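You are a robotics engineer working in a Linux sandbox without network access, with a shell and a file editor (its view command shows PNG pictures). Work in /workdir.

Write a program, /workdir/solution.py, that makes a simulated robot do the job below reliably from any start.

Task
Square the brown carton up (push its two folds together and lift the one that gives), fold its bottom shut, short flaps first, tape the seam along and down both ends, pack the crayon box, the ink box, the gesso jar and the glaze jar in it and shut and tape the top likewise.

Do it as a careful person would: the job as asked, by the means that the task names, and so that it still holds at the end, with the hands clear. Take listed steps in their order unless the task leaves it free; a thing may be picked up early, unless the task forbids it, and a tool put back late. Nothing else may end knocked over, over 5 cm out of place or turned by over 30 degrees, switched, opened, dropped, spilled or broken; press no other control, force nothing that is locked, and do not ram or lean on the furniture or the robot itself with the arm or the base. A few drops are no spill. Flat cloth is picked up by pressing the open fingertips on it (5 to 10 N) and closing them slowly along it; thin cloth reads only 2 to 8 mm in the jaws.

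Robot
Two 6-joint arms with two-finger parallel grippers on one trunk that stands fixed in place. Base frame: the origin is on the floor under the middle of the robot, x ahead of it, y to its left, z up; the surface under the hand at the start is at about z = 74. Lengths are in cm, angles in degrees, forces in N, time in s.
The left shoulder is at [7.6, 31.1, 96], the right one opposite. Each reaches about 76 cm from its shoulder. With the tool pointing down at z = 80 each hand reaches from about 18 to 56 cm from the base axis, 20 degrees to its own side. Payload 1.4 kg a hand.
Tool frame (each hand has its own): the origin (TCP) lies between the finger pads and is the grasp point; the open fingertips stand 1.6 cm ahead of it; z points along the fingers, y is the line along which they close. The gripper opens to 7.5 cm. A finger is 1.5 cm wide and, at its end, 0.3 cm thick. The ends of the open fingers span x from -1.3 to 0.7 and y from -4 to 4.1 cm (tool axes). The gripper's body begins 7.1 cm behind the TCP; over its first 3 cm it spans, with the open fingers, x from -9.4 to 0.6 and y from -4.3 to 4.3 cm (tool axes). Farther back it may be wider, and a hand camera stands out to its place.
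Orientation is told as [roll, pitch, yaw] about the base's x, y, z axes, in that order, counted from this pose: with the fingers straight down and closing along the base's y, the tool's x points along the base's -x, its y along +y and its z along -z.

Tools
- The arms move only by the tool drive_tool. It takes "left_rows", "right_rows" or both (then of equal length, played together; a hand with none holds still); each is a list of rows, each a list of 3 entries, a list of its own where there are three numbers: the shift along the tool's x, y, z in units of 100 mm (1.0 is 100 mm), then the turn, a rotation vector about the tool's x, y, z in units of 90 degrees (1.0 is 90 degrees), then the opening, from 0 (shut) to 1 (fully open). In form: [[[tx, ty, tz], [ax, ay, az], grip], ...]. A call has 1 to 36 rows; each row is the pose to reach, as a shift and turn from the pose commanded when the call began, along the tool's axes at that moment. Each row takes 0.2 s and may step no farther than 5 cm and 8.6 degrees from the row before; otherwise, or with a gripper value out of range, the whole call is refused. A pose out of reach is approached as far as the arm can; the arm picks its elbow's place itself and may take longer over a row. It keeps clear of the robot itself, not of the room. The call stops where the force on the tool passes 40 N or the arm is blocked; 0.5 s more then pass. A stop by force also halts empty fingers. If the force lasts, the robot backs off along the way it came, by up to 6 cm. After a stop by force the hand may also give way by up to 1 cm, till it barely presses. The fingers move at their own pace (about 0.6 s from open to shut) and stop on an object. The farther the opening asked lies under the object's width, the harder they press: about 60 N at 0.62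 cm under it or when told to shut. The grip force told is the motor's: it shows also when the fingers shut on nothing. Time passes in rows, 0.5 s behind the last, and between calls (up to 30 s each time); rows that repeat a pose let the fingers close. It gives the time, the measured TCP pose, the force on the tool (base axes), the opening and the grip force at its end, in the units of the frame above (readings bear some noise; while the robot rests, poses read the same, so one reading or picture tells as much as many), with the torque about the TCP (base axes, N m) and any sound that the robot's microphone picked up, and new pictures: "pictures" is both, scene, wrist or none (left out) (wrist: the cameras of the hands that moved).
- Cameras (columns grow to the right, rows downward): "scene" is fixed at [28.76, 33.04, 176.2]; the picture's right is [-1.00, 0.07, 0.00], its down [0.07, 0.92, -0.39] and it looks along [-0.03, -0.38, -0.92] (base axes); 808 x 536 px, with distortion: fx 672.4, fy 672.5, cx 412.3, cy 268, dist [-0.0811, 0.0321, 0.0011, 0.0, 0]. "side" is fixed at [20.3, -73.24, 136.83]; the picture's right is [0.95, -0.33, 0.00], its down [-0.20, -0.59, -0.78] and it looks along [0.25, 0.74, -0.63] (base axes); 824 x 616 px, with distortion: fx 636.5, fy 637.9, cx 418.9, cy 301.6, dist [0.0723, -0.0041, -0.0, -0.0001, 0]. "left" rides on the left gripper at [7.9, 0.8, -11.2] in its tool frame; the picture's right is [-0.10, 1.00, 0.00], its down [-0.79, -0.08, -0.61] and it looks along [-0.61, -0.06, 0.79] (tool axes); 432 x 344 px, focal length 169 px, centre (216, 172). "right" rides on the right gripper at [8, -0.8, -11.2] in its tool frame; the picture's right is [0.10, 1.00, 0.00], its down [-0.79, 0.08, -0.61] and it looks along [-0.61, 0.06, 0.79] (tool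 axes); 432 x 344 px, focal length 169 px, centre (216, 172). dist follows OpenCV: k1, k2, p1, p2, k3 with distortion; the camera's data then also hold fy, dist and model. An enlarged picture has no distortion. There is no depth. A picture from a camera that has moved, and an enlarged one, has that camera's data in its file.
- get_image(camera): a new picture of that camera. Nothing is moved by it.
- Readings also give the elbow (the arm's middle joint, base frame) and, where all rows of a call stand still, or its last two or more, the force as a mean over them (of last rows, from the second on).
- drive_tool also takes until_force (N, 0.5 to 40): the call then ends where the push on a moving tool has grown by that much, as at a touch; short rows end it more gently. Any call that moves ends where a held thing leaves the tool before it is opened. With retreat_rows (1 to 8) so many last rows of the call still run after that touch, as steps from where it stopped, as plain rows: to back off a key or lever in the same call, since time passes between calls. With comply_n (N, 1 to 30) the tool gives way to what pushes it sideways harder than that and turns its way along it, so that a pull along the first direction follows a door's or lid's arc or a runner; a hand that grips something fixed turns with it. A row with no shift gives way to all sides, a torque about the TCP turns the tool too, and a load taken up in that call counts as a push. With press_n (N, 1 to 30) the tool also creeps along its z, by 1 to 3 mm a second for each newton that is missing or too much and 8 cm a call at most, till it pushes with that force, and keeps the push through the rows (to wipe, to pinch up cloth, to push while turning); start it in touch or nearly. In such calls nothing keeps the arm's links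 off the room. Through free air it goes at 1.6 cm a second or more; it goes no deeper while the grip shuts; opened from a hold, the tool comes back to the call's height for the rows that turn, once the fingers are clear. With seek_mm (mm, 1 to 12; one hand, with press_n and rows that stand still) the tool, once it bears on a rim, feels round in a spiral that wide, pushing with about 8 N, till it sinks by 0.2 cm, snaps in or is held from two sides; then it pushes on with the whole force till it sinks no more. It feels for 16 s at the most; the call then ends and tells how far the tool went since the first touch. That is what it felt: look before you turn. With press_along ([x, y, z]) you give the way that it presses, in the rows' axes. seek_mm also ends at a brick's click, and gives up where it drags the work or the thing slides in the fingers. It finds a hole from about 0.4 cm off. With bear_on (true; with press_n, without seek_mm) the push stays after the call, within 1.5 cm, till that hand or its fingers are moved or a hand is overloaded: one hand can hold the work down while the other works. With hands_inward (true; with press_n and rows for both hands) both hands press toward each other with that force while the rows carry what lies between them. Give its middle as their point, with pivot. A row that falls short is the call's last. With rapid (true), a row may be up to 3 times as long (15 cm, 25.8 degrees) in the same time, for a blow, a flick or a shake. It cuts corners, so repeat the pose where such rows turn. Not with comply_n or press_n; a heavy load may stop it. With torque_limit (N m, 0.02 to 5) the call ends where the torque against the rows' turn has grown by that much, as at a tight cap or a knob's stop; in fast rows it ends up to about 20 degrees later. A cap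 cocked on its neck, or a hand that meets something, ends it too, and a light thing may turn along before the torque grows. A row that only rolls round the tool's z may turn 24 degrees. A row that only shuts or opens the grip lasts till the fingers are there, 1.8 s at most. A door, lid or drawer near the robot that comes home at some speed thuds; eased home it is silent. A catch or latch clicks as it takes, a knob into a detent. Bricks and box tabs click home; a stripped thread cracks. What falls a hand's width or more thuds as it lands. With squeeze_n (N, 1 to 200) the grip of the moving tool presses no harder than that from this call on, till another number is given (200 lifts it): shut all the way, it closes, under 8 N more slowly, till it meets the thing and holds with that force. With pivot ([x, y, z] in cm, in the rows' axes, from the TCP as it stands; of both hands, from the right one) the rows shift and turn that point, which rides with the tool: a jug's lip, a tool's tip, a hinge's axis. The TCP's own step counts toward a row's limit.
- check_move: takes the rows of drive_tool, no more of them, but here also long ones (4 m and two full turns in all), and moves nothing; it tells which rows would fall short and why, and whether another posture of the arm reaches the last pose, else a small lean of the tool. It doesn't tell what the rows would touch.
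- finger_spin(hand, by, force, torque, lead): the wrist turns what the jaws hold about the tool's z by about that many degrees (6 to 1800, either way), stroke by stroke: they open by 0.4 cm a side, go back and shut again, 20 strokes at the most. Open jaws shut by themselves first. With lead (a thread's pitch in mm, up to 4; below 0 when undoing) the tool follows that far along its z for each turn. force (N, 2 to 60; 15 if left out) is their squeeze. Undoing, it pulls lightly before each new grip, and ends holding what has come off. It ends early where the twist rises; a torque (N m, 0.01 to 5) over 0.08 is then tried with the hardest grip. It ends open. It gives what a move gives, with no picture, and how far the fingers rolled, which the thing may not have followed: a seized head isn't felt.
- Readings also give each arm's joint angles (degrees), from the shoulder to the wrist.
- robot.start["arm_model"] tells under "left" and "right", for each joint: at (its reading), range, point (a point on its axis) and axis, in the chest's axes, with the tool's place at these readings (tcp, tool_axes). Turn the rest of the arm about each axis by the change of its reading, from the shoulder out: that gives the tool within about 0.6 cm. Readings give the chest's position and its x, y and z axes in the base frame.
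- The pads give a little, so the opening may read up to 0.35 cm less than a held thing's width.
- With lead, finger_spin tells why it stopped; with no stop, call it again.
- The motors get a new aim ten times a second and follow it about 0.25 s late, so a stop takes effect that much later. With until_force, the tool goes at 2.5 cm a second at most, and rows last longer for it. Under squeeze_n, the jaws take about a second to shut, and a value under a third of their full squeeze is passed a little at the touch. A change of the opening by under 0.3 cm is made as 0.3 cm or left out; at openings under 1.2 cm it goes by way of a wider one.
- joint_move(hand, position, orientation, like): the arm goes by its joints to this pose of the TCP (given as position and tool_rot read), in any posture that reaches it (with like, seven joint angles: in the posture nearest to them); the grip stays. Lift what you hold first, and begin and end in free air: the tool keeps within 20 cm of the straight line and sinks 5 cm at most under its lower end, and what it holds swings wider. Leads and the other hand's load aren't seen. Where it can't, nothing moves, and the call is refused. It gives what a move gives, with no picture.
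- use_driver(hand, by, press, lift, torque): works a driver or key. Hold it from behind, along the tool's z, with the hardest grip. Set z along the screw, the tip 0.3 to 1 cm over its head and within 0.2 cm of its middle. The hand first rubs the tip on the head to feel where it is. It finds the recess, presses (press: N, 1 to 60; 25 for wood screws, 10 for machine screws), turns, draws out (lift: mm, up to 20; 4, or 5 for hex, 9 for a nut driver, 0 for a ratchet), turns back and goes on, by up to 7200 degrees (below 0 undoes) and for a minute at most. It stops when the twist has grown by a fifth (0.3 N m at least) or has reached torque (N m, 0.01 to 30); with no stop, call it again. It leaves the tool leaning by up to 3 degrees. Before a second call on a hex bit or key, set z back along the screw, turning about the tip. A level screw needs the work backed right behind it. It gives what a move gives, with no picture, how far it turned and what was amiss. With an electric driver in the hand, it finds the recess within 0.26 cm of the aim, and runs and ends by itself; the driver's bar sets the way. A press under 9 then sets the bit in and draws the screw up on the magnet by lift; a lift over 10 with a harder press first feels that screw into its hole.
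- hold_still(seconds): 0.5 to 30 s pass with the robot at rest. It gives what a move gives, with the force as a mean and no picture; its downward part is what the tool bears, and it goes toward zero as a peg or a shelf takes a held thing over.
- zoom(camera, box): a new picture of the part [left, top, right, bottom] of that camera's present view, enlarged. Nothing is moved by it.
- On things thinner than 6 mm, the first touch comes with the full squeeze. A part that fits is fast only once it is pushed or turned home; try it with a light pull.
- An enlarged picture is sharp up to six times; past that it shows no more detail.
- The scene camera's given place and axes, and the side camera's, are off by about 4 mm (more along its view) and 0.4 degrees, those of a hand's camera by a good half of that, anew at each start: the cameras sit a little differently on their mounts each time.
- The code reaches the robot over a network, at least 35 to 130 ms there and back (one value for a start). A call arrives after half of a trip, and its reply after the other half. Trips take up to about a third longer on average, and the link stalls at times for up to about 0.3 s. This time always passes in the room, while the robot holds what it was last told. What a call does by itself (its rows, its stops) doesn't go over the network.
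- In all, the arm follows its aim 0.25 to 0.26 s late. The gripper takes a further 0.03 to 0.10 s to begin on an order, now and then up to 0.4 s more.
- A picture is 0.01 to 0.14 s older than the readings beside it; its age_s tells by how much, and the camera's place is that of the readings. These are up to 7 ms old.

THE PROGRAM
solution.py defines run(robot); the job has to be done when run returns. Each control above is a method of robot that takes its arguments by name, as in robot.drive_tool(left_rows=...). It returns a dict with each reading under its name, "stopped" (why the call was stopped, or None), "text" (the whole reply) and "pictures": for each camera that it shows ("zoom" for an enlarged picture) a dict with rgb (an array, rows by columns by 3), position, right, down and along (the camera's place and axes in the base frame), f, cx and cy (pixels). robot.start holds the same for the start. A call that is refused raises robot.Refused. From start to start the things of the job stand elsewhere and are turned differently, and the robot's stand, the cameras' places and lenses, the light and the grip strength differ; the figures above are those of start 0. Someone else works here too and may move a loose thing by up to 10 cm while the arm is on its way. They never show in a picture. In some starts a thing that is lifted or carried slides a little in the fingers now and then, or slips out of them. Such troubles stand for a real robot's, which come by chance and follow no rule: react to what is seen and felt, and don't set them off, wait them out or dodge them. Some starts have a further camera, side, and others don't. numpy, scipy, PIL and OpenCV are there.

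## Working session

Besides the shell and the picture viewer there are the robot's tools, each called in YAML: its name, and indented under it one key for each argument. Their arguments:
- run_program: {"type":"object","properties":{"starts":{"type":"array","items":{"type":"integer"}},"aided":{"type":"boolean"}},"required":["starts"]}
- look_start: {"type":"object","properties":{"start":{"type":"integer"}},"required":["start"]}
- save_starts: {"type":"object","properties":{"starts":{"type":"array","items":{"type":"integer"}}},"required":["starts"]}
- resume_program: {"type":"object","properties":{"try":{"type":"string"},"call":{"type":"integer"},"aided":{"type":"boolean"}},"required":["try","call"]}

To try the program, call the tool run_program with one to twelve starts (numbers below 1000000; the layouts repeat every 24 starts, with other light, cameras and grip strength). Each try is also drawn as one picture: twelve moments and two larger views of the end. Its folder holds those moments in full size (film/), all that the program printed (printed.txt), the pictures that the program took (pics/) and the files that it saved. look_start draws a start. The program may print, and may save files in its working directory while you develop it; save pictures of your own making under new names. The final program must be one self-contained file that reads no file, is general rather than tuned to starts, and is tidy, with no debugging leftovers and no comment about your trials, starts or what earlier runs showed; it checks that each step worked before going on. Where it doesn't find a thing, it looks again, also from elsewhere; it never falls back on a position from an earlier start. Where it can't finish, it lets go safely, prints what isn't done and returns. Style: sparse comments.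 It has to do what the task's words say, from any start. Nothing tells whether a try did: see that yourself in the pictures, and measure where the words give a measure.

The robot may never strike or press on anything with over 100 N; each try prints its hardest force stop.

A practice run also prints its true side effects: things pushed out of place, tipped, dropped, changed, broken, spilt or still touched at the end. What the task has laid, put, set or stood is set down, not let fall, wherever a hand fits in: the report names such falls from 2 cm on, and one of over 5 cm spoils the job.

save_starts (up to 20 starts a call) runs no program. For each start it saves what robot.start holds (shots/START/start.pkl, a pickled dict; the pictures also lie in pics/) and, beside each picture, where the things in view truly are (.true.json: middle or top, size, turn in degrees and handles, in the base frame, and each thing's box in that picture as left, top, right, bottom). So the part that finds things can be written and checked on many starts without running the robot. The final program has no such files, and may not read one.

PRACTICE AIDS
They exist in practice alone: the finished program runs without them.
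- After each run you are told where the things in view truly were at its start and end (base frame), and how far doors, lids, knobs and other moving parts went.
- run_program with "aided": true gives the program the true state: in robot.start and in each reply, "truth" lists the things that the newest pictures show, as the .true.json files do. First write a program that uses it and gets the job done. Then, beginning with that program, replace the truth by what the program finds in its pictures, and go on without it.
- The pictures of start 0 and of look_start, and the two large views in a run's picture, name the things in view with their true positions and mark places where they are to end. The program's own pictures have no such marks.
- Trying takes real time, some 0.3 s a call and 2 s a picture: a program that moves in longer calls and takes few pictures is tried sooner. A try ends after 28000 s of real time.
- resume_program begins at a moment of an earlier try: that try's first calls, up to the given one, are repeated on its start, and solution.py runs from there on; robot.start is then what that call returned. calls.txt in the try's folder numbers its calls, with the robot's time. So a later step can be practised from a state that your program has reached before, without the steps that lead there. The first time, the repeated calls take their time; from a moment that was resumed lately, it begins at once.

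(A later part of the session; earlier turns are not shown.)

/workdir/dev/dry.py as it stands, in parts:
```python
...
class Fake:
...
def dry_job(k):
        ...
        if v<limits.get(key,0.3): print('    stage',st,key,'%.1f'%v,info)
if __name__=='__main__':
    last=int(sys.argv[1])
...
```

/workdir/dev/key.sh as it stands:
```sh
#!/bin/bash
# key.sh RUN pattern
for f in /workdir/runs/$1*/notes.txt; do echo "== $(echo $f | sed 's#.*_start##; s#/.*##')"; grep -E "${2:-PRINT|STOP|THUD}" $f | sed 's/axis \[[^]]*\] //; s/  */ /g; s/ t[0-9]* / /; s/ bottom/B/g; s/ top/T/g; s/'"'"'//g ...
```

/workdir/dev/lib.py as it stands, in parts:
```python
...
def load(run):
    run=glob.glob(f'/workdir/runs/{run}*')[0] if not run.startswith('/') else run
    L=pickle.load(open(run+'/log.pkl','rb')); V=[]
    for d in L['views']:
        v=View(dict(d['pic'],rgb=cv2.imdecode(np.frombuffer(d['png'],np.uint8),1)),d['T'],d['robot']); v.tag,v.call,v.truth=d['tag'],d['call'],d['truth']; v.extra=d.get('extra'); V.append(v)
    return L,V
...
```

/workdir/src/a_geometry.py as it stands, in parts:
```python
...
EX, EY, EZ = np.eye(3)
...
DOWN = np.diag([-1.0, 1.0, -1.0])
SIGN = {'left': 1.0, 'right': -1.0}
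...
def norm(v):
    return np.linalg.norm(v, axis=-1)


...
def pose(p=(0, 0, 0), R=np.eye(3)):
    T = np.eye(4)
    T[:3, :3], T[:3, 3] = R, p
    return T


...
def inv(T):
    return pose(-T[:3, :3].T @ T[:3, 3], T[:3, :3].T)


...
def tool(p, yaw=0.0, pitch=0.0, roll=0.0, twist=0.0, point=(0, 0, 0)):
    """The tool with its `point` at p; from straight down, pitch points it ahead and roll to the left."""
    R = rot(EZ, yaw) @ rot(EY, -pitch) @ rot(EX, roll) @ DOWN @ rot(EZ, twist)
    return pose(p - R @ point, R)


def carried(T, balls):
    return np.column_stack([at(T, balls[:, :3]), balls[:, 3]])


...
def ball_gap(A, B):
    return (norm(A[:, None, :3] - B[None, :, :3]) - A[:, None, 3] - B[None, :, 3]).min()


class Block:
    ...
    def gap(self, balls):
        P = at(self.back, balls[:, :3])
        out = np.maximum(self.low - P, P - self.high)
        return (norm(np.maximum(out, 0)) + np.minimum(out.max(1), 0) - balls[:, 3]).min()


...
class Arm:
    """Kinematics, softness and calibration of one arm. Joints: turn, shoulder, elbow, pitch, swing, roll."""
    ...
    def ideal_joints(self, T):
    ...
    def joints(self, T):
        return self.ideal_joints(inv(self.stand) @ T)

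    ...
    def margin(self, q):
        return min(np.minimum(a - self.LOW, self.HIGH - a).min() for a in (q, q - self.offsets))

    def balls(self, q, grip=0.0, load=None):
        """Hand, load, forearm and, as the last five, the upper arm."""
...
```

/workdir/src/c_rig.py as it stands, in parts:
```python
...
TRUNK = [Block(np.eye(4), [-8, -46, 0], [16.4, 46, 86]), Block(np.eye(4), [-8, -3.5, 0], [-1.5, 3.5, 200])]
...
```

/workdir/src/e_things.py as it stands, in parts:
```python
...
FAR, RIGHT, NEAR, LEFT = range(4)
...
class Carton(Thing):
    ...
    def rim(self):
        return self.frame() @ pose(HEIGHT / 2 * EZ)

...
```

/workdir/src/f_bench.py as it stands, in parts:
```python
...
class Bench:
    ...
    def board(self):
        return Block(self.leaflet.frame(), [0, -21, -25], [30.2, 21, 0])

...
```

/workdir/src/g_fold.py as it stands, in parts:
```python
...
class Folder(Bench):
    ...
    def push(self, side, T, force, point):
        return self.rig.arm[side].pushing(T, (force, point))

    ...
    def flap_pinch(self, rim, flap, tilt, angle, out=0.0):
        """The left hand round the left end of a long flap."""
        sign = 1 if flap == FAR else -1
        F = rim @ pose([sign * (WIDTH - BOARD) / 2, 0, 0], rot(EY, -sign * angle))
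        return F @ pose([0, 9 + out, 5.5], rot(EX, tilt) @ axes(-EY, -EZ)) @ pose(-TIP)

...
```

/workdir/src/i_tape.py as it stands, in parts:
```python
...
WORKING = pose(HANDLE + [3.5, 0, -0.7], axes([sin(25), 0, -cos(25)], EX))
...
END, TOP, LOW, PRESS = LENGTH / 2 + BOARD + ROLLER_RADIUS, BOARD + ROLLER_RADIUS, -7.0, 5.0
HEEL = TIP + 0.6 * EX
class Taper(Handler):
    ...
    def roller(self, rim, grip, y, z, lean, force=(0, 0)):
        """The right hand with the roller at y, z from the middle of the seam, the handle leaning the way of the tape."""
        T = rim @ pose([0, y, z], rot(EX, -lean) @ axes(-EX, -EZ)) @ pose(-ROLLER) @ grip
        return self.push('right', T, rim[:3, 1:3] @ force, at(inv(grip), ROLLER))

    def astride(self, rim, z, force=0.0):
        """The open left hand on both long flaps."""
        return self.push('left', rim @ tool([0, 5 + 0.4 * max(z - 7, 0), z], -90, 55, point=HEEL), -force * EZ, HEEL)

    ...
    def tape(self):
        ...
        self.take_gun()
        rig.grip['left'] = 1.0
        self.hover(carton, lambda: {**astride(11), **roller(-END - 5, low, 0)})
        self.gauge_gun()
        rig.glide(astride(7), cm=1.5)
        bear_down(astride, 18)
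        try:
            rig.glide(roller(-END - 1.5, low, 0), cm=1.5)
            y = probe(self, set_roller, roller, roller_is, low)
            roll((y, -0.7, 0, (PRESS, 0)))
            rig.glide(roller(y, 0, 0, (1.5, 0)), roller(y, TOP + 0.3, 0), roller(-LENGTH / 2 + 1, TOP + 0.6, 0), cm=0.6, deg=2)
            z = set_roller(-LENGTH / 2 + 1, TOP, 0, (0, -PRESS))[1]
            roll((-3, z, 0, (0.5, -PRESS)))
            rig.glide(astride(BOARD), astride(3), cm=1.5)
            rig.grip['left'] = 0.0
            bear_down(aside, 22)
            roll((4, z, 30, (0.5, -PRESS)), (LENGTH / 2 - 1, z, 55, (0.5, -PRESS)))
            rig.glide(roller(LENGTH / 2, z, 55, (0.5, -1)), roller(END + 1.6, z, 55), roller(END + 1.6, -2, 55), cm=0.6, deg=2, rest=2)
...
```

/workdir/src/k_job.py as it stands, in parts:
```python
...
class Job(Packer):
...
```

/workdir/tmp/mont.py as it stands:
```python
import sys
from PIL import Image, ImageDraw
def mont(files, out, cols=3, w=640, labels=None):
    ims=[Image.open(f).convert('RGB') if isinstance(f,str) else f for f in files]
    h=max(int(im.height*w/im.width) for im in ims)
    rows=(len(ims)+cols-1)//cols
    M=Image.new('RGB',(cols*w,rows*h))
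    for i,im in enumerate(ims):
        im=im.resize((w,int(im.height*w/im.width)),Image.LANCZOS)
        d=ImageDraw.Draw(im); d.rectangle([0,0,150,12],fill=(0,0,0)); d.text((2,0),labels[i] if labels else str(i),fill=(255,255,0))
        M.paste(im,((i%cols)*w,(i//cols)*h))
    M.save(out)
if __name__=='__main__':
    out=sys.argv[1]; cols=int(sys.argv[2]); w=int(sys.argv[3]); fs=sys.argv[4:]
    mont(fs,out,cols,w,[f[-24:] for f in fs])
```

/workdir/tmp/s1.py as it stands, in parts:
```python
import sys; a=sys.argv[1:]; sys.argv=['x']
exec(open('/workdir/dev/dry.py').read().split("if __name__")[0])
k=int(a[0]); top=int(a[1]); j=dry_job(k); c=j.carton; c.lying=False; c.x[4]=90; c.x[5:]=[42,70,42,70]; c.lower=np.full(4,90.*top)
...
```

```bash
cd /workdir; cat dev/lib.py; sed -i 's/y = probe(self, set_roller, roller, roller_is, low)/y = set_roller(-END, low, 0, (PRESS, 0))[0]/; s/roll((y, -0.7, 0, (PRESS, 0)))/roll((y, low, 0, (PRESS, 0)), (y, -0.7, 0, (PRESS, 0)))/' src/i_tape.py; cat tmp/h5.py; cat > tmp/s2.py <<'EOF'
import sys; a=sys.argv[1:]; sys.argv=['x']
exec(open('/workdir/dev/dry.py').read().split("if __name__")[0])
k=int(a[0]); j=dry_job(k); c=j.carton; c.lying=False; c.x[4]=90; c.x[5:]=[0,70,42,70]; c.lower=np.full(4,90.)
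j.loose=[]; rig=j.rig; print('front',j.front)
def parts(side,T,grip,load=None):
    arm=rig.arm[side]; q=arm.joints(T); B=arm.balls(q,grip,load)
    d={'J%d'%np.minimum(q-arm.LOW,arm.HIGH-q).argmin():arm.margin(q)/3-1,'leaf':j.board().gap(B),'trunk':min(b.gap(B[:-5]) for b in TRUNK)-1}
    n=min(d,key=d.get); return d[n],n
tilt=int(a[1])
for yaw in map(int,a[2].split(',')):
  for x in map(int,a[3].split(',')):
    out=[]
    for y in map(int,a[4].split(',')):
        c.x[:3]=x,y,yaw; rim=c.rim()
        r=min((*parts('left',j.flap_pinch(rim,FAR,tilt,*p),0.5),p) for p in ((0,6),(0,0),(42,6),(60,0),(78,0)))
        out.append('%5.1f %-5s %-8s'%(r[0],r[1],str(r[2]).replace(' ','')))
    print(yaw,x,*out)
EOF
python3 tmp/s2.py 15 20 0,13,25,40 38,41,44 -21,-17,-12,-7
```

```text
import glob,os,sys,pickle,time,json
for f in sorted(glob.glob('/workdir/src/*.py')): exec(compile(open(f).read(),f,'exec'))
from PIL import Image, ImageDraw
sys.path.insert(0,'/workdir/tmp')
from mont import mont
np.set_printoptions(suppress=True, precision=2, linewidth=200)
def load(run):
    run=glob.glob(f'/workdir/runs/{run}*')[0] if not run.startswith('/') else run
    L=pickle.load(open(run+'/log.pkl','rb')); V=[]
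    for d in L['views']:
        v=View(dict(d['pic'],rgb=cv2.imdecode(np.frombuffer(d['png'],np.uint8),1)),d['T'],d['robot']); v.tag,v.call,v.truth=d['tag'],d['call'],d['truth']; v.extra=d.get('extra'); V.append(v)
    return L,V
def plan_rgb(v,T,x0,x1,y0,y1,step):
    X,Y=np.meshgrid(np.arange(x0,x1,step),np.arange(y1,y0,-step))
    uv=v.pixels(at(T,np.dstack([X,Y,0*X]))).astype(np.float32)
    return cv2.remap(v.rgb,uv[...,0],uv[...,1],cv2.INTER_CUBIC)
def gridded(img,x0,y1,step,every=2):
    im=Image.fromarray(img); d=ImageDraw.Draw(im,'RGBA')
    for x in range(int(np.ceil(x0/every))*every,int(x0+img.shape[1]*step),every):
        c=(x-x0)/step; d.line([c,0,c,im.height],fill=(255,255,0,70)); d.text((c+2,2),f'{x}',fill=(0,0,255))
    for y in range(int(y1//every)*every,int(y1-img.shape[0]*step),-every):
        r=(y1-y)/step; d.line([0,r,im.width,r],fill=(255,255,0,70)); d.text((2,r),f'{y}',fill=(0,0,255))
    return im
def overlay(v,shapes,margin=25,crop=True,colour=(255,0,255)):
    im=Image.fromarray(v.rgb); U=[v.pixels(s.edges[s.visible(s.edges,v.eye)]) for s in shapes]; A=np.vstack(U)
    lo=np.maximum(A.min(0)-margin,0) if crop else np.zeros(2); hi=np.minimum(A.max(0)+margin,v.size) if crop else v.size
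    if (hi-lo).min()<8: lo,hi=np.zeros(2),v.size
    m=(lo+hi)/2; h=max((hi-lo)[0]/4,(hi-lo)[1]/3); lo=np.round(m-[2*h,1.5*h]); hi=np.round(m+[2*h,1.5*h])
    k=640/(hi-lo)[0]; im=im.crop((*lo,*hi)).resize((640,480),Image.BICUBIC); d=ImageDraw.Draw(im)
    for u in A: c=(u+0.5-lo)*k; d.ellipse([*(c-1.1),*(c+1.1)],fill=colour)
    return im
def probe(self, set_roller, roller, roller_is, low):
    rig = self.rig
    if not self.taped:
        y = set_roller(-END, low, 0, (PRESS, 0))[0]
        rig.glide(roller(y, low, 0, (PRESS, 0)), cm=0.6)
        return y
    way = [[-4.7, -4.2, -3.7, -3.2, -2.7], [-3, -4, -5, -5.7, -5, -4.4, -3.8, -3.2, -2.6], [-5.6, -5, -4.4, -3.8, -3.2, -2.6]][int(self.carton.x[0] * 1000) % 3]
    rig.glide(roller(-END - 1.5, way[0], 0), cm=1.5)
    y = set_roller(-END, way[0], 0, (PRESS, 0))[0]
    out = []
    for z in way:
        rig.glide(roller(y, z, 0, (PRESS, 0)), cm=0.6, rest=1)
        out.append('%.1f%s' % (roller_is()[1], rig.heard.replace('rip', 'r').replace('snap', 'S').replace(', ', '')))
    say('probe', *out)
    return y
front 28.0
0 38  -0.3 J3    (78,0)    -2.1 J3    (78,0)    -4.2 J3    (78,0)    -5.9 J3    (78,0)  
0 41   1.1 J3    (78,0)    -0.5 J3    (78,0)    -2.3 J3    (78,0)    -3.7 J3    (78,0)  
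0 44   2.6 J3    (78,0)     1.1 J3    (78,0)    -0.5 J3    (78,0)    -1.7 J3    (78,0)  
13 38  -1.4 J3    (78,0)    -3.6 J3    (78,0)    -6.5 J3    (78,0)    -9.4 J3    (78,0)  
13 41  -0.2 J3    (78,0)    -2.2 J3    (78,0)    -4.7 J3    (78,0)    -7.1 J3    (78,0)  
13 44   1.0 J3    (78,0)    -0.8 J3    (78,0)    -3.0 J3    (78,0)    -5.0 J3    (78,0)  
25 38  -2.9 trunk (78,0)    -3.3 J3    (78,0)    -6.6 J3    (78,0)   -10.3 J3    (78,0)  
25 41  -1.0 trunk (78,0)    -2.3 J3    (78,0)    -5.3 J3    (78,0)    -8.4 J3    (78,0)  
25 44   1.0 J3    (78,0)    -1.1 J3    (78,0)    -3.8 J3    (78,0)    -6.5 J3    (78,0)  
40 38  -3.8 trunk (78,0)    -3.8 trunk (78,0)    -4.0 J3    (78,0)    -7.9 J3    (78,0)  
40 41  -3.0 trunk (78,0)    -3.1 trunk (78,0)    -3.3 J3    (78,0)    -6.9 J3    (78,0)  
40 44  -1.6 trunk (78,0)    -1.9 trunk (78,0)    -2.4 J3    (78,0)    -5.6 J3    (78,0)  
```

```bash
cd /workdir; for d in runs/05[056]* runs/047*; do s=${d##*/}; awk '/== 5 /,/== 6 /' $d/notes.txt | grep -v 'poor fit' | python3 -c "
import sys,re
L=sys.stdin.read().split('\n'); out=[]
for l in L:
    if 'see carton' in l:
        x=re.search(r'see carton \[([^\]]*)\]',l).group(1).split(); out.append('(%.0f,%.0f,%.0f F%s)'%(*map(float,x[:3]),x[5]))
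    if '. tilt' in l: out.append('tilt'+l.split('tilt')[1].split('[')[0])
print('$s',*out)"; done; python3 tmp/s2.py 15 28 -10,0,13 38,41,44 -21,-17,-12,-7
```

```text
050_start27 (45,-11,4 F0.) (43,-12,45 F42.)
050_start29 (42,-12,-0 F0.) (40,-12,45 F42.)
050_start32
055_start27 (42,-12,-1 F0.) tilt 20  (41,-16,45 F42.)
055_start29 (42,-14,-2 F0.) tilt 20  (40,-16,40 F42.)
056_start36 (44,-16,-1 F-2.) tilt 20  (41,-16,40 F42.)
056_start37 (42,-11,-1 F-2.) tilt 20  (41,-16,40 F42.)
056_start38 (46,-12,-0 F-2.) tilt 20  (45,-16,45 F42.)
056_start39 (42,-12,-2 F-2.) tilt 20  (41,-16,39 F42.)
056_start40 (42,-12,-4 F-2.) tilt 20  (41,-16,45 F42.)
056_start41 (42,-13,-3 F-2.) tilt 20  (41,-16,45 F42.)
056_start43 (43,-19,-2 F-2.) tilt 20  (41,-21,45 F42.)
056_start44 (42,-11,-3 F-2.) tilt 20  (41,-16,39 F42.)
056_start45 (47,-17,-2 F-2.) tilt 20  (46,-21,44 F42.)
056_start46 (42,-12,-1 F-2.) tilt 20  (41,-16,45 F42.)
056_start47 (43,-13,0 F-2.) tilt 20  (42,-16,44 F42.)
056_start66 (47,-12,-3 F-2.) tilt 20  (47,-16,44 F42.)
047_start24
047_start25
047_start26 (50,-11,9 F-2.) (48,-15,45 F42.)
047_start28
front 28.0
-10 38   1.8 J3    (78,0)     0.2 J3    (78,0)    -1.6 J3    (78,0)    -2.9 J3    (78,0)  
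-10 41   3.2 J3    (78,0)     1.8 J3    (78,0)     0.2 J3    (78,0)    -0.8 J3    (78,0)  
-10 44  -8.6 J2    (0,0)     -5.1 J2    (0,0)      0.8 J2    (0,6)      0.1 J2    (0,6)   
0 38   0.4 J3    (78,0)    -1.5 J3    (78,0)    -3.9 J3    (78,0)    -6.0 J3    (78,0)  
0 41   1.7 J3    (78,0)    -0.1 J3    (78,0)    -2.1 J3    (78,0)    -3.9 J3    (78,0)  
0 44   3.0 J3    (78,0)     1.4 J3    (78,0)    -0.4 J3    (78,0)    -1.9 J3    (78,0)  
13 38  -1.0 trunk (78,0)    -2.2 J3    (78,0)    -5.2 J3    (78,0)    -8.4 J3    (78,0)  
13 41   1.1 J3    (78,0)    -1.0 J3    (78,0)    -3.7 J3    (78,0)    -6.3 J3    (78,0)  
13 44   2.2 J3    (78,0)     0.2 J3    (78,0)    -2.2 J3    (78,0)    -4.4 J3    (78,0)  
```

```bash
cd /workdir; cat > tmp/s3.py <<'EOF'
exec(open('/workdir/dev/lib.py').read())
import re
arms={s:Arm(s) for s in SIGN}
def rd(r,s):
    R=Rotation.from_euler('xyz',r[s+'_tool_rot'],degrees=True).as_matrix(); return pose(r[s+'_position'],R@DOWN)
for run in sorted(glob.glob('/workdir/runs/05[56]*')):
    L=pickle.load(open(run+'/log.pkl','rb')); G=[]
    for r in L['log']:
        if r['name']!='drive_tool': continue
        B={s:arms[s].balls(arms[s].ideal_joints(rd(r,s)),min(1,r[s+'_grip_width']/7.5)) for s in SIGN}
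        D=norm(B['left'][:,None,:3]-B['right'][None,:,:3])-B['left'][:,None,3]-B['right'][None,:,3]
        i=np.unravel_index(D.argmin(),D.shape)
        G.append((round(D.min(),1),r['call'],tuple(map(int,i))))
        if 'other arm' in r['text']: print('   ',run[-7:],G[-1],re.search(r'[^\n]*other arm[^\n]*',r['text']).group(0)[:330])
    print(run[-7:],sorted(G)[:4])
EOF
python3 tmp/s3.py; dev/key.sh 056_start44 'tilt|hold|set |rolled|PRINT|see carton' | tail -32 | cut -c1-110
```

```text
start27 [(np.float64(4.1), 113, (0, 4)), (np.float64(6.3), 111, (3, 4)), (np.float64(6.4), 109, (0, 0)), (np.float64(6.6), 112, (0, 4))]
start29 [(np.float64(4.9), 112, (0, 4)), (np.float64(4.9), 398, (0, 4)), (np.float64(5.3), 182, (33, 6)), (np.float64(5.4), 376, (16, 22))]
start36 [(np.float64(3.8), 116, (0, 4)), (np.float64(3.8), 410, (0, 4)), (np.float64(4.0), 190, (33, 6)), (np.float64(4.9), 191, (33, 6))]
start37 [(np.float64(4.2), 401, (18, 6)), (np.float64(4.6), 423, (0, 4)), (np.float64(4.8), 135, (0, 4)), (np.float64(5.2), 206, (33, 6))]
start38 [(np.float64(3.1), 406, (16, 6)), (np.float64(3.3), 114, (1, 4)), (np.float64(3.6), 428, (0, 4)), (np.float64(5.2), 424, (0, 0))]
start39 [(np.float64(4.0), 111, (0, 4)), (np.float64(4.2), 407, (0, 4)), (np.float64(4.4), 385, (18, 6)), (np.float64(4.6), 184, (33, 6))]
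start40 [(np.float64(3.8), 112, (0, 4)), (np.float64(3.8), 435, (0, 4)), (np.float64(4.1), 413, (18, 6)), (np.float64(6.0), 433, (3, 4))]
start41 [(np.float64(3.6), 113, (0, 4)), (np.float64(3.9), 435, (0, 4)), (np.float64(5.4), 487, (15, 0)), (np.float64(5.7), 434, (7, 22))]
start43 [(np.float64(3.9), 115, (0, 4)), (np.float64(3.9), 383, (0, 4)), (np.float64(5.2), 379, (0, 1)), (np.float64(5.4), 111, (0, 1))]
    start44 (np.float64(2.8), 188, (33, 6)) right hand out of reach, approached as far as the arm can: row 6 (row 6: the arm would meet the other arm; short by 0.4 cm and 0.0 degrees)
    start44 (np.float64(2.8), 189, (33, 6)) right hand out of reach, approached as far as the arm can: row 1 (row 1: the arm would meet the other arm; short by 1.0 cm and 3.0 degrees)
    start44 (np.float64(3.4), 250, (31, 13)) right hand out of reach, approached as far as the arm can: row 5 (row 5: the arm would meet the other arm; short by 0.6 cm and 1.0 degrees)
    start44 (np.float64(3.4), 251, (31, 13)) right hand out of reach, approached as far as the arm can: row 1 (row 1: the arm would meet the other arm; short by 1.3 cm and 3.0 degrees)
    start44 (np.float64(3.6), 302, (31, 13)) right hand out of reach, approached as far as the arm can: row 6 (row 6: the arm would meet the other arm; short by 0.7 cm and 1.0 degrees)
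    start44 (np.float64(3.6), 303, (31, 13)) right hand out of reach, approached as far as the arm can: row 1 (row 1: the arm would meet the other arm; short by 1.2 cm and 3.0 degrees)
start44 [(np.float64(2.7), 190, (33, 6)), (np.float64(2.8), 188, (33, 6)), (np.float64(2.8), 189, (33, 6)), (np.float64(3.4), 250, (31, 13))]
start45 [(np.float64(4.3), 111, (0, 4)), (np.float64(5.6), 107, (0, 0)), (np.float64(6.3), 110, (7, 22)), (np.float64(6.4), 109, (1, 4))]
start46 [(np.float64(3.1), 429, (18, 6)), (np.float64(4.0), 113, (0, 4)), (np.float64(4.2), 451, (0, 4)), (np.float64(4.7), 135, (13, 0))]
start47 [(np.float64(4.0), 112, (0, 4)), (np.float64(4.1), 440, (0, 4)), (np.float64(4.4), 418, (18, 6)), (np.float64(5.8), 134, (13, 0))]
start66 [(np.float64(3.6), 437, (16, 6)), (np.float64(3.8), 115, (0, 4)), (np.float64(4.0), 459, (0, 4)), (np.float64(5.5), 186, (33, 6))]
#127 . tilt 20 [ 41. -16. 40.]
#140 see carton [ 41. -16. 39.4 73.55 91.4 42. 70. 42. 74. ] q 0.38 3 true [ 41.2 -15.65 87.1 ] age 0 corner 8
#168 see carton [ 41. -15.9 36.7 73.55 87. 42. 70. 42. 74. ] q 0.31 2 true [ 41.2 -15.65 87.1 ] age 0 corner 8
#175 . hold [-0.26 5.03 0.29]
#177 . set [-12.89 -6.85] 
#179 . rolled [-12.85 -0.85] rip, rip
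#181 . set [-9.97 1.52] rip
#182 . rolled [-3.16 1.53] rip, rip
#185 . hold [6.63 8.37 0.22]
#187 . rolled [9.88 1.67] rip, rip, rip, riprip, rip, rip
#189 !a move was cut short: out of reach.
#215 see carton [ 41. -15.95 39.85 73.55 90.4 42. 70. 42. 74. ] q 0.31 3 true [ 41.2 -15.65 87.1 ] age 0 corne
#231 see carton [ 41.15 -15.95 36.85 73.55 89.2 90. 90. 90. 90. ] q 0.31 2 true [ 41.2 -15.65 87.1 ] age 0 cor
#237 . hold [-0.34 5.02 0.3 ]
#239 . set [-13.05 -7. ] 
#241 . rolled [-13.04 -0.73] rip, rip
#243 . set [-9.85 1.4 ] rip
#244 . rolled [-3.02 1.45] rip, rip
#247 . hold [6.6 8.42 0.24]
#249 . rolled [9.51 1.88] rip, rip, rip, riprip, rip, rip
#251 !a move was cut short: out of reach.
#267 see carton [ 40.9 -15.9 36.55 73.55 89.8 90. 90. 90. 90. ] q 0.30 3 true [ 41.2 -15.65 87.1 ] age 0 corne
#283 see carton [ 41.15 -16. 36.7 73.55 89.6 90. 90. 90. 90. ] q 0.33 2 true [ 41.2 -15.65 87.1 ] age 0 corner
#289 . hold [-0.3 4.91 0.25]
#291 . set [-12.73 -6.92] 
#293 . rolled [-12.74 -0.65] rip, rip
#295 . set [-10.01 1.45] rip
#296 . rolled [-3.01 1.49] rip, rip
#299 . hold [6.52 8.59 0.26]
#301 . rolled [9.82 1.69] rip, rip, rip, riprip, rip, rip
#303 !a move was cut short: out of reach.
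#329 see carton [ 40.9 -16. 39.4 73.55 90.2 90. 90. 90. 90. ] q 0.35 3 true [ 41.1 -15.75 87.1 ] age 0 corner 
```

```bash
cd /workdir; cat > tmp/s4.py <<'EOF'
import sys; a=sys.argv[1:]; sys.argv=['x']
exec(open('/workdir/dev/dry.py').read().split("if __name__")[0])
L=pickle.load(open('/workdir/runs/056_start44/log.pkl','rb'))['log']; r=[r for r in L if r['call']==188][0]; print([k for k in r], r['stopped'])
k=int(a[0]); top=int(a[1]); j=Job(Fake()); j.table,j.front=LAY[k]['table'],LAY[k]['front']
for t in [j.carton,j.gun,j.leaflet]+j.loose: t.x=LAY[k]['x'][t.name].copy()
c=j.carton; c.lying=False; c.x[4]=90; c.x[5:]=[42,70,42,70]; c.lower=np.full(4,90.*top)
rig=j.rig; load=carried(inv(WORKING),j.gun.balls); print('front',j.front)
def parts(side,T,grip,load=None):
    arm=rig.arm[side]; q=arm.joints(T); B=arm.balls(q,grip,load)
    d={'J%d'%np.minimum(q-arm.LOW,arm.HIGH-q).argmin():arm.margin(q)/3-1,'leaf':j.board().gap(B),'trunk':min(b.gap(B[:-5]) for b in TRUNK)-1}
    n=min(d,key=d.get); return d[n],n,B
stations=[(-END - 5, LOW, 0), (-END, LOW, 0,(PRESS,0)), (END + 1.6, TOP, 55), (END+1.6,-2,55),(END, LOW, 55,(-PRESS,0)), (END+4,LOW,35),(END + 10, LOW, 5)]
for ay,ap,at_ in eval(a[5]):
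 aside=lambda rim,z,force=0: j.push('left', rim @ tool([6.5, 8, z], ay, ap, twist=at_, point=HEEL), -force * EZ, HEEL)
 print('aside',ay,ap,at_)
 for yaw in map(int,a[2].split(',')):
  for x in map(int,a[3].split(',')):
    out=[]
    for y in map(int,a[4].split(',')):
        c.x[:3]=x,y,yaw; rim=c.rim()
        Ls=[parts('left',T,g) for T,g in ((aside(rim,0),0),(aside(rim,0,22),0),(aside(rim,3),0),(j.astride(rim,11),1),(j.astride(rim,0,18),1))]
        R=[parts('right',j.roller(rim,WORKING,*s),0.3) for s in stations]
        g=[min(ball_gap(Ls[i][2][25:],r[2]) for r in R) for i in (0,1)]; h=min(ball_gap(Ls[0][2][:25],r[2]) for r in R)
        out.append('| L%4.1f %-5s R%4.1f %-5s fore %4.1f %4.1f hand %4.1f'%(*min(l[:2] for l in Ls),*min(r[:2] for r in R),*g,h))
    print(yaw,x,*out)
EOF
python3 tmp/s4.py 20 0 35,40,45,50 41,45 -16,-20 "[(-140,50,-30),(-150,50,-30),(-140,58,-30)]"
```

```text
['stopped', 'text', 'time', 'left_position', 'left_tool_rot', 'left_contact_force', 'left_torque', 'left_grip_width', 'left_grasp_force', 'left_joint angles', 'left_elbow', 'right_position', 'right_tool_rot', 'right_contact_force', 'right_torque', 'right_grip_width', 'right_grasp_force', 'right_joint angles', 'right_elbow', 'right hand out of reach, approached as far as the arm can', "right joints allow a turn about the tool's z of", 'chest position', 'chest axes', 'call', 'name'] None
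front 28.0
aside -140 50 -30
35 41 | L 7.5 trunk R 4.7 trunk fore  0.8  0.7 hand  8.9 | L 4.9 J2    R 5.1 trunk fore  3.2  2.9 hand  8.9
35 45 | L-3.5 J2    R 6.9 J4    fore -0.4 -0.3 hand  8.9 | L-2.9 J2    R 7.3 J4    fore  2.0  2.4 hand  7.0
40 41 | L 6.4 trunk R 3.5 trunk fore  3.9  3.7 hand  8.9 | L 6.4 trunk R 3.6 trunk fore  6.2  6.0 hand  8.9
40 45 | L 6.2 J2    R 6.4 trunk fore  2.7  2.7 hand  8.9 | L 0.9 J2    R 6.9 trunk fore  4.7  4.7 hand  8.9
45 41 | L 5.4 trunk R 2.1 trunk fore  7.2  6.9 hand  8.9 | L 5.4 trunk R 2.1 trunk fore  9.3  9.1 hand  8.9
45 45 | L 8.4 trunk R 5.4 trunk fore  5.8  5.6 hand  8.9 | L 7.9 J2    R 5.9 trunk fore  8.0  7.8 hand  8.9
50 41 | L 4.5 trunk R 0.7 trunk fore 10.4 10.2 hand  8.9 | L 4.6 trunk R 1.1 trunk fore 11.4 10.9 hand  8.9
50 45 | L 7.5 trunk R 4.5 trunk fore  9.0  8.8 hand  8.9 | L 7.6 trunk R 4.9 trunk fore 10.4  9.9 hand  8.9
aside -150 50 -30
35 41 | L-4.1 J2    R 4.7 trunk fore  0.7  0.8 hand  9.9 | L-3.4 J2    R 5.1 trunk fore  3.0  3.4 hand  8.5
35 45 | L-2.5 J3    R 6.9 J4    fore  0.1  0.0 hand  4.0 | L-0.8 J3    R 7.3 J4    fore  3.9  3.4 hand -0.2
40 41 | L 5.2 J3    R 3.5 trunk fore  3.6  3.6 hand  9.9 | L 2.0 J2    R 3.6 trunk fore  5.7  5.6 hand  9.9
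40 45 | L-4.2 J2    R 6.4 trunk fore  3.2  3.7 hand  9.7 | L-0.7 J2    R 6.9 trunk fore  4.8  4.7 hand  6.3
45 41 | L 5.4 trunk R 2.1 trunk fore  6.7  6.6 hand  9.9 | L 5.4 trunk R 2.1 trunk fore  8.9  8.8 hand  9.9
45 45 | L 3.8 J2    R 5.4 trunk fore  5.4  5.3 hand  9.9 | L-3.6 J2    R 5.9 trunk fore  7.5  7.5 hand  9.9
50 41 | L 4.5 trunk R 0.7 trunk fore 10.0  9.8 hand  9.9 | L 4.6 trunk R 1.1 trunk fore 11.9 11.5 hand  9.9
50 45 | L 7.5 trunk R 4.5 trunk fore  8.5  8.4 hand  9.9 | L 6.0 J2    R 4.9 trunk fore 10.6 10.1 hand  9.9
aside -140 58 -30
35 41 | L 7.5 trunk R 4.7 trunk fore  1.5  1.4 hand  9.5 | L 7.6 trunk R 5.1 trunk fore  4.0  3.9 hand  9.5
35 45 | L 3.2 J2    R 6.9 J4    fore  0.5  0.4 hand  9.5 | L-4.0 J2    R 7.3 J4    fore  2.8  2.9 hand  9.5
40 41 | L 6.4 trunk R 3.5 trunk fore  4.7  4.5 hand  9.5 | L 6.4 trunk R 3.6 trunk fore  7.0  6.8 hand  9.5
40 45 | L 9.6 trunk R 6.4 trunk fore  3.5  3.4 hand  9.5 | L 7.6 J2    R 6.9 trunk fore  5.7  5.6 hand  9.5
45 41 | L 5.4 trunk R 2.1 trunk fore  7.9  7.7 hand  9.5 | L 5.4 trunk R 2.1 trunk fore 10.2 10.0 hand  9.5
45 45 | L 8.4 trunk R 5.4 trunk fore  6.6  6.4 hand  9.5 | L 8.6 trunk R 5.9 trunk fore  9.0  8.8 hand  9.5
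50 41 | L 4.5 trunk R 0.7 trunk fore 11.2 10.8 hand  9.5 | L 4.6 trunk R 1.1 trunk fore 11.9 11.6 hand  9.5
50 45 | L 7.5 trunk R 4.5 trunk fore  9.9  9.6 hand  9.5 | L 7.6 trunk R 4.9 trunk fore 11.2 10.7 hand  9.5
```

```bash
cd /workdir; python3 - <<'EOF'
import json,glob,numpy as np
for k in range(24):
    f=glob.glob(f'shots/{k}/pics/*scene*.true.json')[0]; T=json.load(open(f))
    T=T if isinstance(T,list) else T.get('things',T)
    if k==0: print([t['name'] for t in T]); print([t for t in T if 'mat' in t['name'] or 'rail' in t['name']])
    g=[t for t in T if t['name']=='red tape gun'][0]; c=np.array(g['centre'])
    out=[]
    for t in T:
        if 'carton' in t['name'] or 'gun' in t['name'] or t['name'] in('crayon box','ink box','gesso jar','glaze jar'): continue
        p=np.array(t.get('centre',t.get('top'))); 
        if np.hypot(*(p-c)[:2])<38: out.append('%s(%.0f,%.0f %s y%s)'%(t['name'][:14],*(p-c)[:2],'x'.join('%.0f'%v for v in t['size']),t.get('yaw')))
    print(k,c[:2].round(),g['yaw'],*out)
EOF
```

```text
['brown carton', 'crayon box', 'brown carton inside', 'ink box', 'gesso jar', 'glaze jar', 'brown carton left bottom flap', 'brown carton front bottom flap', 'brown carton left wall', 'brown carton back bottom flap', 'brown carton back wall', 'brown carton left top flap', 'brown carton front top flap', 'brown carton right bottom flap', 'brown carton right wall', 'brown carton back top flap']
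[]Traceback (most recent call last):
  File "<stdin>", line 6, in <module>
IndexError: list index out of range
```

```bash
cd /workdir; ls runs/056_start38 runs/056_start38/film | head -40; cat dev/ov.py dev/last.py dev/ed.py
```

```text
runs/056_start38:
calls.txt
film
film.png
log.pkl
notes.txt
pics
printed.txt
solution.py

runs/056_start38/film:
00_0s.png
01_44s.png
02_70s.png
03_137s.png
04_228s.png
05_294s.png
06_412s.png
07_513s.png
08_712s.png
09_989s.png
10_1096s.png
11_1223s.png
"""ov.py RUN CALL [true flaps F R N L]: the views of the see() that ended at that call, with the fitted carton."""
exec(open('/workdir/dev/lib.py').read())
L,V=load(sys.argv[1]); ims=[]
for call in map(int,sys.argv[2].split(',')):
    s=[m for m in L['marks']['seen'] if m[0]==call][-1]
    t={'carton':Carton,'tape gun':tape_gun}.get(s[1],lambda:{b[0].name:b[0] for b in goods()}[s[1]])()
    t.x=s[2].copy()
    if s[1]=='carton': t.lying,t.lower=s[3],s[4]
    for v in V:
        if v.call in s[5]:
            sh=t.shape()
            if 'raw' in sys.argv: sh.edges=np.array([sh.edges.min(0),sh.edges.max(0)]); sh.visible=lambda P,e:np.ones(len(P),bool); im=Image.fromarray(v.rgb).resize((640,480))
            else: im=overlay(v,[sh])
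            ims.append(im.resize((480,360)))
W=Image.new('RGB',(480*3,360*((len(ims)+2)//3)))
for i,im in enumerate(ims): W.paste(im,(480*(i%3),360*(i//3)))
W.save('/workdir/tmp/ov.png')
"""last.py RUN N | call,call: the last N kept views"""
exec(open('/workdir/dev/lib.py').read())
L,V=load(sys.argv[1]); a=sys.argv[2]
V=[v for v in V if v.call in list(map(int,a.strip(',').split(',')))] if ',' in a else V[-int(a):]
w=int(os.environ.get('W',480)); h=w*3//4; n=min(3,len(V)); W=Image.new('RGB',(w*n,h*((len(V)+n-1)//n)))
for i,v in enumerate(V):
    im=Image.fromarray(v.rgb).resize((w,h),Image.BICUBIC); ImageDraw.Draw(im).text((2,2),f'{v.call} {v.tag}',fill=(255,0,255)); W.paste(im,(w*(i%n),h*(i//n)))
W.save('/workdir/tmp/ov.png')
def sub(p,a,b,n=1):
    p='/workdir/src/'+p if '/' not in p else p
    s=open(p).read(); assert s.count(a)==n,(p,a,s.count(a)); open(p,'w').write(s.replace(a,b))
def between(p,a,b,new):
    p='/workdir/src/'+p if '/' not in p else p
    s=open(p).read(); i=s.index(a); j=s.index(b,i+1) if b else len(s); open(p,'w').write(s[:i]+new+s[j:])
```

View /workdir/runs/056_start38/film.png

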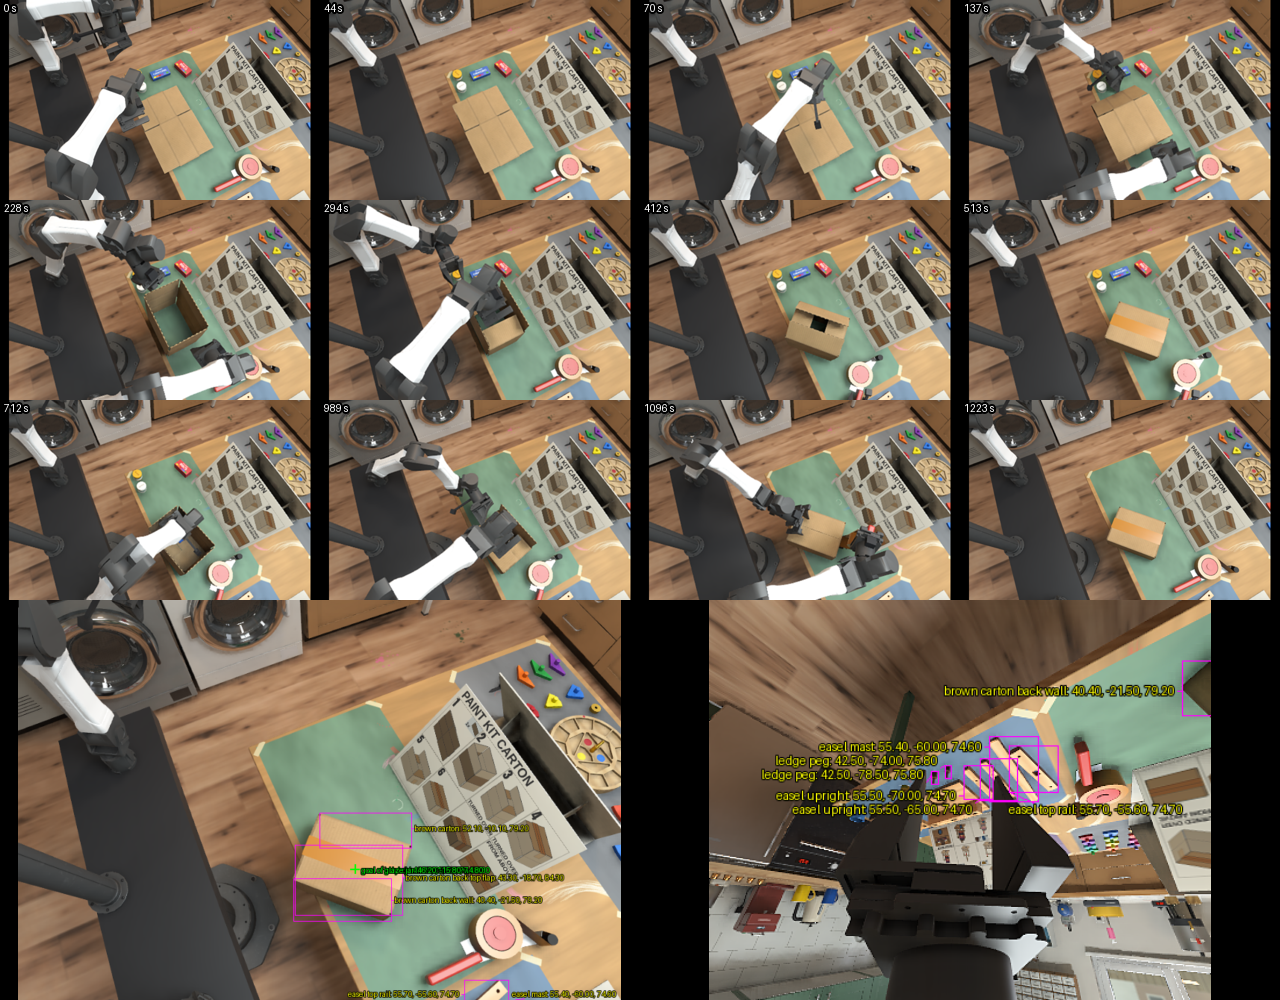

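```bash
cd /workdir; cat dev/harvest.py; cat > tmp/s5.py <<'EOF'
exec(open('/workdir/dev/lib.py').read())
import zlib
X,Y=np.mgrid[15:95,-80:50]
for run in sorted(glob.glob('/workdir/runs/0[3-5]*')):
    try: L=pickle.load(open(run+'/log.pkl','rb')); s=pickle.loads(zlib.decompress(L['marks'][1][1]))[3]
    except Exception as e: continue
    if 'mat' not in s or s['mat'] is None: continue
    m=s['mat']; g=s['gun'][3]['x']; T={}
    for v in L['views']: T.update(v['truth'])
    near=[(round(t['centre'][1]-g[1],1),n[:16],round(t['centre'][0]-g[0]),[round(a) for a in t['size']]) for n,t in T.items() if 'centre' in t and t['centre'][1]<g[1]-3 and 'gun' not in n and 'carton' not in n and abs(t['centre'][0]-g[0]+10)<22]
    print(run[-7:],int(run.split('start')[1])%24,g[:3].round(1),'edge %.1f'%(Y[m].min()-g[1]),'at x %.1f'%(Y[m&(abs(X-g[0]+14)<4)].min()-g[1]),max(near,default=''))
EOF
python3 tmp/s5.py
```

```text
import pickle,glob,zlib,re
LAY=pickle.load(open('/workdir/tmp/layouts.pkl','rb'))
for f in sorted(glob.glob('/workdir/runs/0[5-9]*/log.pkl')+glob.glob('/workdir/runs/1*/log.pkl')):
    k=int(re.search(r'start(\d+)',f).group(1))%24
    if k in LAY and not LAY[k].get('guessed'): continue
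    m=pickle.load(open(f,'rb'))['marks']
    if 1 not in m: continue
    j=pickle.loads(zlib.decompress(m[1][1]))[3]
    LAY[k]=dict(table=j['table'],front=j['front'],x={t[3]['name']:t[3]['x'] for t in [j['carton'],j['gun'],j['leaflet']]+j['loose']}); print('new',k)
pickle.dump(dict(sorted(LAY.items())),open('/workdir/tmp/layouts.pkl','wb'))
start42 18 [ 58.2 -41.3  -2. ] edge -4.7 at x -3.7 (np.float64(-13.5), 'easel top rail', -3, [20, 3, 1])
start48 0 [ 49.8 -45.8  -4.2] edge -6.2 at x -5.2 (np.float64(-13.8), 'easel top rail', -10, [20, 3, 1])
start56 8 [ 59.3 -55.    0. ] edge -6.0 at x -6.0 (np.float64(-14.5), 'easel top rail', -4, [20, 3, 1])
start56 8 [ 59.3 -55.    0. ] edge -6.0 at x -6.0 (np.float64(-14.5), 'easel top rail', -4, [20, 3, 1])
start56 8 [ 59.3 -55.    0. ] edge -6.0 at x -6.0 (np.float64(-14.5), 'easel top rail', -4, [20, 3, 1])
start24 0 [ 50.1 -46.2  -4. ] edge -6.8 at x -5.8 (np.float64(-13.3), 'easel top rail', -10, [20, 3, 1])
start25 1 [ 53.  -46.5  -3.6] edge -4.5 at x -1.5 (np.float64(-13.0), 'easel top rail', -3, [20, 3, 1])
start26 2 [ 59.4 -45.7   4. ] edge -7.3 at x -7.3 (np.float64(-13.8), 'easel top rail', -4, [20, 3, 1])
start28 4 [ 67.4 -40.8  -3.2] edge -7.2 at x -7.2 (np.float64(-13.7), 'easel top rail', -12, [20, 3, 1])
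start24 0 [ 50.1 -46.2  -4. ] edge -6.8 at x -5.8 (np.float64(-13.3), 'easel top rail', -10, [20, 3, 1])
start27 3 [ 54.  -40.1  -0.2] edge -7.9 at x -7.9 (np.float64(-14.4), 'easel top rail', -4, [20, 3, 1])
start29 5 [ 48.3 -48.5  -1.6] edge -3.5 at x -2.5 (np.float64(-11.0), 'easel top rail', -3, [20, 3, 1])
start32 8 [ 59.2 -54.8   0. ] edge -7.2 at x -7.2 (np.float64(-14.7), 'easel top rail', -4, [20, 3, 1])
start27 3 [ 54.  -40.2  -0.2] edge -7.8 at x -7.8 (np.float64(-14.5), 'easel top rail', -4, [20, 3, 1])
start29 5 [ 48.3 -48.6  -1.6] edge -3.4 at x -2.4 (np.float64(-10.9), 'easel top rail', -3, [20, 3, 1])
start36 12 [ 54.7 -52.2  -5.6] edge -6.8 at x -5.8 (np.float64(-12.3), 'easel top rail', -10, [20, 3, 1])
start37 13 [ 50.1 -44.7   0.4] edge -6.3 at x -6.3 (np.float64(-14.8), 'easel top rail', -5, [20, 3, 1])
start38 14 [ 68.6 -43.   -3.6] edge -4.0 at x -3.0 (np.float64(-12.6), 'easel top rail', -13, [20, 3, 1])
start39 15 [ 49.6 -39.9  -0.2] edge -6.1 at x -6.1 (np.float64(-14.6), 'easel top rail', -5, [20, 3, 1])
start40 16 [ 57.8 -43.2   1.6] edge -4.8 at x -4.8 (np.float64(-11.4), 'easel top rail', -8, [20, 3, 1])
start41 17 [ 54.  -45.    0.4] edge -7.0 at x -7.0 (np.float64(-14.5), 'easel top rail', -4, [20, 3, 1])
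start43 19 [ 57.6 -54.3   0. ] edge -7.7 at x -7.7 (np.float64(-15.2), 'easel top rail', -8, [20, 3, 1])
start44 20 [ 51.  -43.5  -4.2] edge -4.5 at x -4.5 (np.float64(-11.5), 'easel top rail', -5, [20, 3, 1])
start45 21 [ 67.7 -51.6  -2.2] edge -5.4 at x -4.4 (np.float64(-12.9), 'easel top rail', -13, [20, 3, 1])
start46 22 [ 56.3 -42.4   0.6] edge -5.6 at x -5.6 (np.float64(-12.1), 'easel top rail', -6, [20, 3, 1])
start47 23 [ 57.4 -49.2  -0.8] edge -7.8 at x -7.8 (np.float64(-15.3), 'easel top rail', -7, [20, 3, 1])
start66 18 [ 58.6 -41.6  -2. ] edge -4.5 at x -2.5 (np.float64(-13.0), 'easel top rail', -4, [20, 3, 1])
```

```bash
cd /workdir; awk '/== 17/,/== 18/' runs/056_start37/notes.txt | grep -v 'poor fit' | sed 's/axis \[[^]]*\] //; s/  */ /g; s/ bottom/B/g; s/ top/T/g; s/see carton/c/; s/ age 0//; s/\. / /g; s/'"'"'//g; s/corner [0-9.]*//; s/{[^{]*B: -\?[0-9]*, \([a-z]*T\)/{\1/' | cut -c1-170; dev/key.sh 056 'gauge' | cut -c1-100
```

```text
#451 t1080 == 17 tape theT
#455 t1096 see tape gun [ 42.79 -39.85 42 73.9 ] q 0.68 2 handle [ 35.17 -50.21] true [ 34.6 -50.6 76.9] 41.00 0
#460 t1105 STOP stopped in row 5 (right hand): the held thing left the tool; the commanded pose is now the measured one
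#460 t1105 PRINT Trying again: a move was cut short: stopped in row 5 (right hand): the held thing left the tool; the commanded pose is now the measured one.
#463 t1107 see tape gun [ 42.69 -40.55 44.8 73.9 ] q 0.69 2 handle [ 35.58 -51.27] true [ 35.1 -51.7 76.9] 44.00 0
#470 t1121 c [ 41.55 -17.05 46.5 73.9 89.8 42 70 42 70 ] q 0.40 3 true [ 41.4 -17.3 79.3]  yaw -44.00 tilt 90 {leftT: 86, frontT: 40, backT: 41, rightT: 86}
#474 t1136 see tape gun [ 42.64 -40.5 45.6 73.9 ] q 0.66 2 handle [ 35.68 -51.32] true [ 35.1 -51.7 76.9] 44.00 0
#483 t1158 c [ 41.45 -16.95 46.65 73.9 90.6 42 70 42 70 ] q 0.43 2 true [ 41.4 -17.3 79.3]  yaw -44.00 tilt 90 {leftT: 86, frontT: 40, backT: 41, rightT: 86}
#486 t1158  gauge [ 0.5 -0.3 -0.75 -3.3 1.2 1.35 0 ] [0.56 0.05 1 ] 3
#489 t1169  hold [ 0.03 5.64 -0.36]
#492 t1174  set [-13.33 -5.4 ] rip
#498 t1182 probe -5.4 -5.0 -4.5r -3.8 -3.4 -2.8
#499 t1183  rolled [-13.21 -0.71] rip
#501 t1189  set [-9.63 0.81] 
#502 t1193  rolled [-2.68 0.75] snap, rip
#505 t1200  hold [ 6.88 9.23 -0.4 ]
#507 t1213  rolled [9.59 1.2 ] rip, rip, rip, riprip, rip, rip
#509 t1220  set [12.5 -1.74] rip
#510 t1222  rolled [12.42 -4.9 ] rip
#516 t1230  cut 10 snap
#531 t1268 c [ 41.4 -17.1 46.65 73.9 89.8 90 90 90 90 ] q 0.38 3 true [ 41.4 -17.3 79.2]  yaw -44.00 tilt 90 {leftT: 89, frontT: 90, backT: 90, rightT: 89}
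#533 t1275  tape [0.59 0.03 0.75 0.76 0.71 0.71 0.72 0.55 0.54 0.3 0.23]
#537 t1285 see tape gun [ 43.04 -40.1 45.6 73.9 ] q 0.63 2 handle [ 36.08 -50.92] true [ 35.4 -51.4 76.9] 45.00 0
#546 t1308 c [ 41.4 -17.05 46.65 73.9 91.2 90 90 90 90 ] q 0.45 2 true [ 41.4 -17.3 79.2]  yaw -44.00 tilt 90 {leftT: 89, frontT: 90, backT: 90, rightT: 89}
#549 t1308  gauge [-0.5 1 0.9 0.9 -1.95 4.35 0.4 ] [0.18 0.14 0.79] 3
#549 t1308 PRINT Trying again: the tape gun is not seen in the hand.
#560 t1334 c [ 41.5 -17.1 45.9 73.9 89.4 90 90 90 90 ] q 0.38 3 true [ 41.4 -17.3 79.2]  yaw -44.00 tilt 90 {leftT: 89, frontT: 90, backT: 90, rightT: 89}
#562 t1340  tape [0.59 0.02 0.75 0.75 0.7 0.71 0.73 0.57 0.53 0.43 0.25]
#562 t1340 Traceback (most recent call last):
 File "solution.py", line 1948, in run
 STEPS[k][1](job)
 ~~~~~~~~~~~^^^^^
 File "solution.py", line 1782, in seal
 self.achieve(self.tape, self.seam_taped)
 ~~~~~~~~~~~~^^^^^^^^^^^^^^^^^^^^^^^^^^^^
 File "solution.py", line 1731, in achieve
 raise Trouble(it did not work in several tries)
<run_path>.Trouble: it did not work in several tries

== 36
#174 . gauge [ 0.05 0.1 -0.1 -0.45 0.75 1.35 0.8 ] [0.74 0.17 0.87] 3
#457 . gauge [ 0.05 0. 0. -0.6 0. 1.2 0. ] [0.72 0.12 0.91] 3
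== 37
#190 . gauge [-0.1 -0.1 -0.3 0. 1.2 1.05 0.4 ] [0.59 0.07 0.88] 3
#486 . gauge [ 0.5 -0.3 -0.75 -3.3 1.2 1.35 0. ] [0.56 0.05 1. ] 3
#549 . gauge [-0.5 1. 0.9 0.9 -1.95 4.35 0.4 ] [0.18 0.14 0.79] 3
== 38
#173 . gauge [ 0.2 0.2 -0.1 0.3 -0.3 1.2 -0.4] [0.66 0.33 0.69] 3
#472 . gauge [ 0.25 0. 0.1 -0.15 -1.2 0.3 -2. ] [0.71 0.34 0.67] 3
== 39
#168 . gauge [ 0.25 0.1 0. 0.15 -0.15 0.6 0.4 ] [0.68 0.03 0.84] 3
== 40
#168 . gauge [0.2 0.3 0. 1.05 1.2 2.25 0.8 ] [0.59 0.13 0.85] 3
== 41
#169 . gauge [ 0. 0.05 0. -0.15 0. 1.05 0. ] [0.65 0.05 0.91] 3
== 43
#171 . gauge [ 0.1 0.05 0. 0. -0.15 1.2 -0.4 ] [0.63 0.06 0.92] 3
== 44
#172 . gauge [ 0.15 -0.65 0. -8.1 -0.45 0.6 -0.4 ] [0.59 0.09 0.93] 3
#234 . gauge [ 0.3 0.1 -0.05 0.15 1.2 1.95 0. ] [0.68 0.3 0.82] 3
#286 . gauge [ 0.35 0.05 0.4 0.3 -0.9 1.05 1.2 ] [0.68 0.26 0.87] 3
== 45
== 46
#168 . gauge [ 0. 0.15 0.1 -0.15 -1.2 1.5 -1. ] [0.66 0.01 0.91] 3
#495 . gauge [ 0.05 0.15 0. -0.45 -0.45 1.95 -0.4 ] [0.67 0.05 0.93] 3
== 47
#187 . gauge [0.15 0.1 0. 0.3 0.45 1.05 0.4 ] [ 0.63 -0.02 0.93] 3
#484 . gauge [-0.05 0.05 0. 0. -0.3 1.5 -0.6 ] [0.66 0.07 0.94] 3
== 66
#170 . gauge [ 0.05 -0.05 -0.8 -0.9 0.3 2.1 0.2 ] [0.43 0.07 0.98] 3
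#504 . gauge [ 0.05 0. -1.1 -0.9 2.25 0.9 -0.8 ] [0.5 0.14 0.93] 3
```

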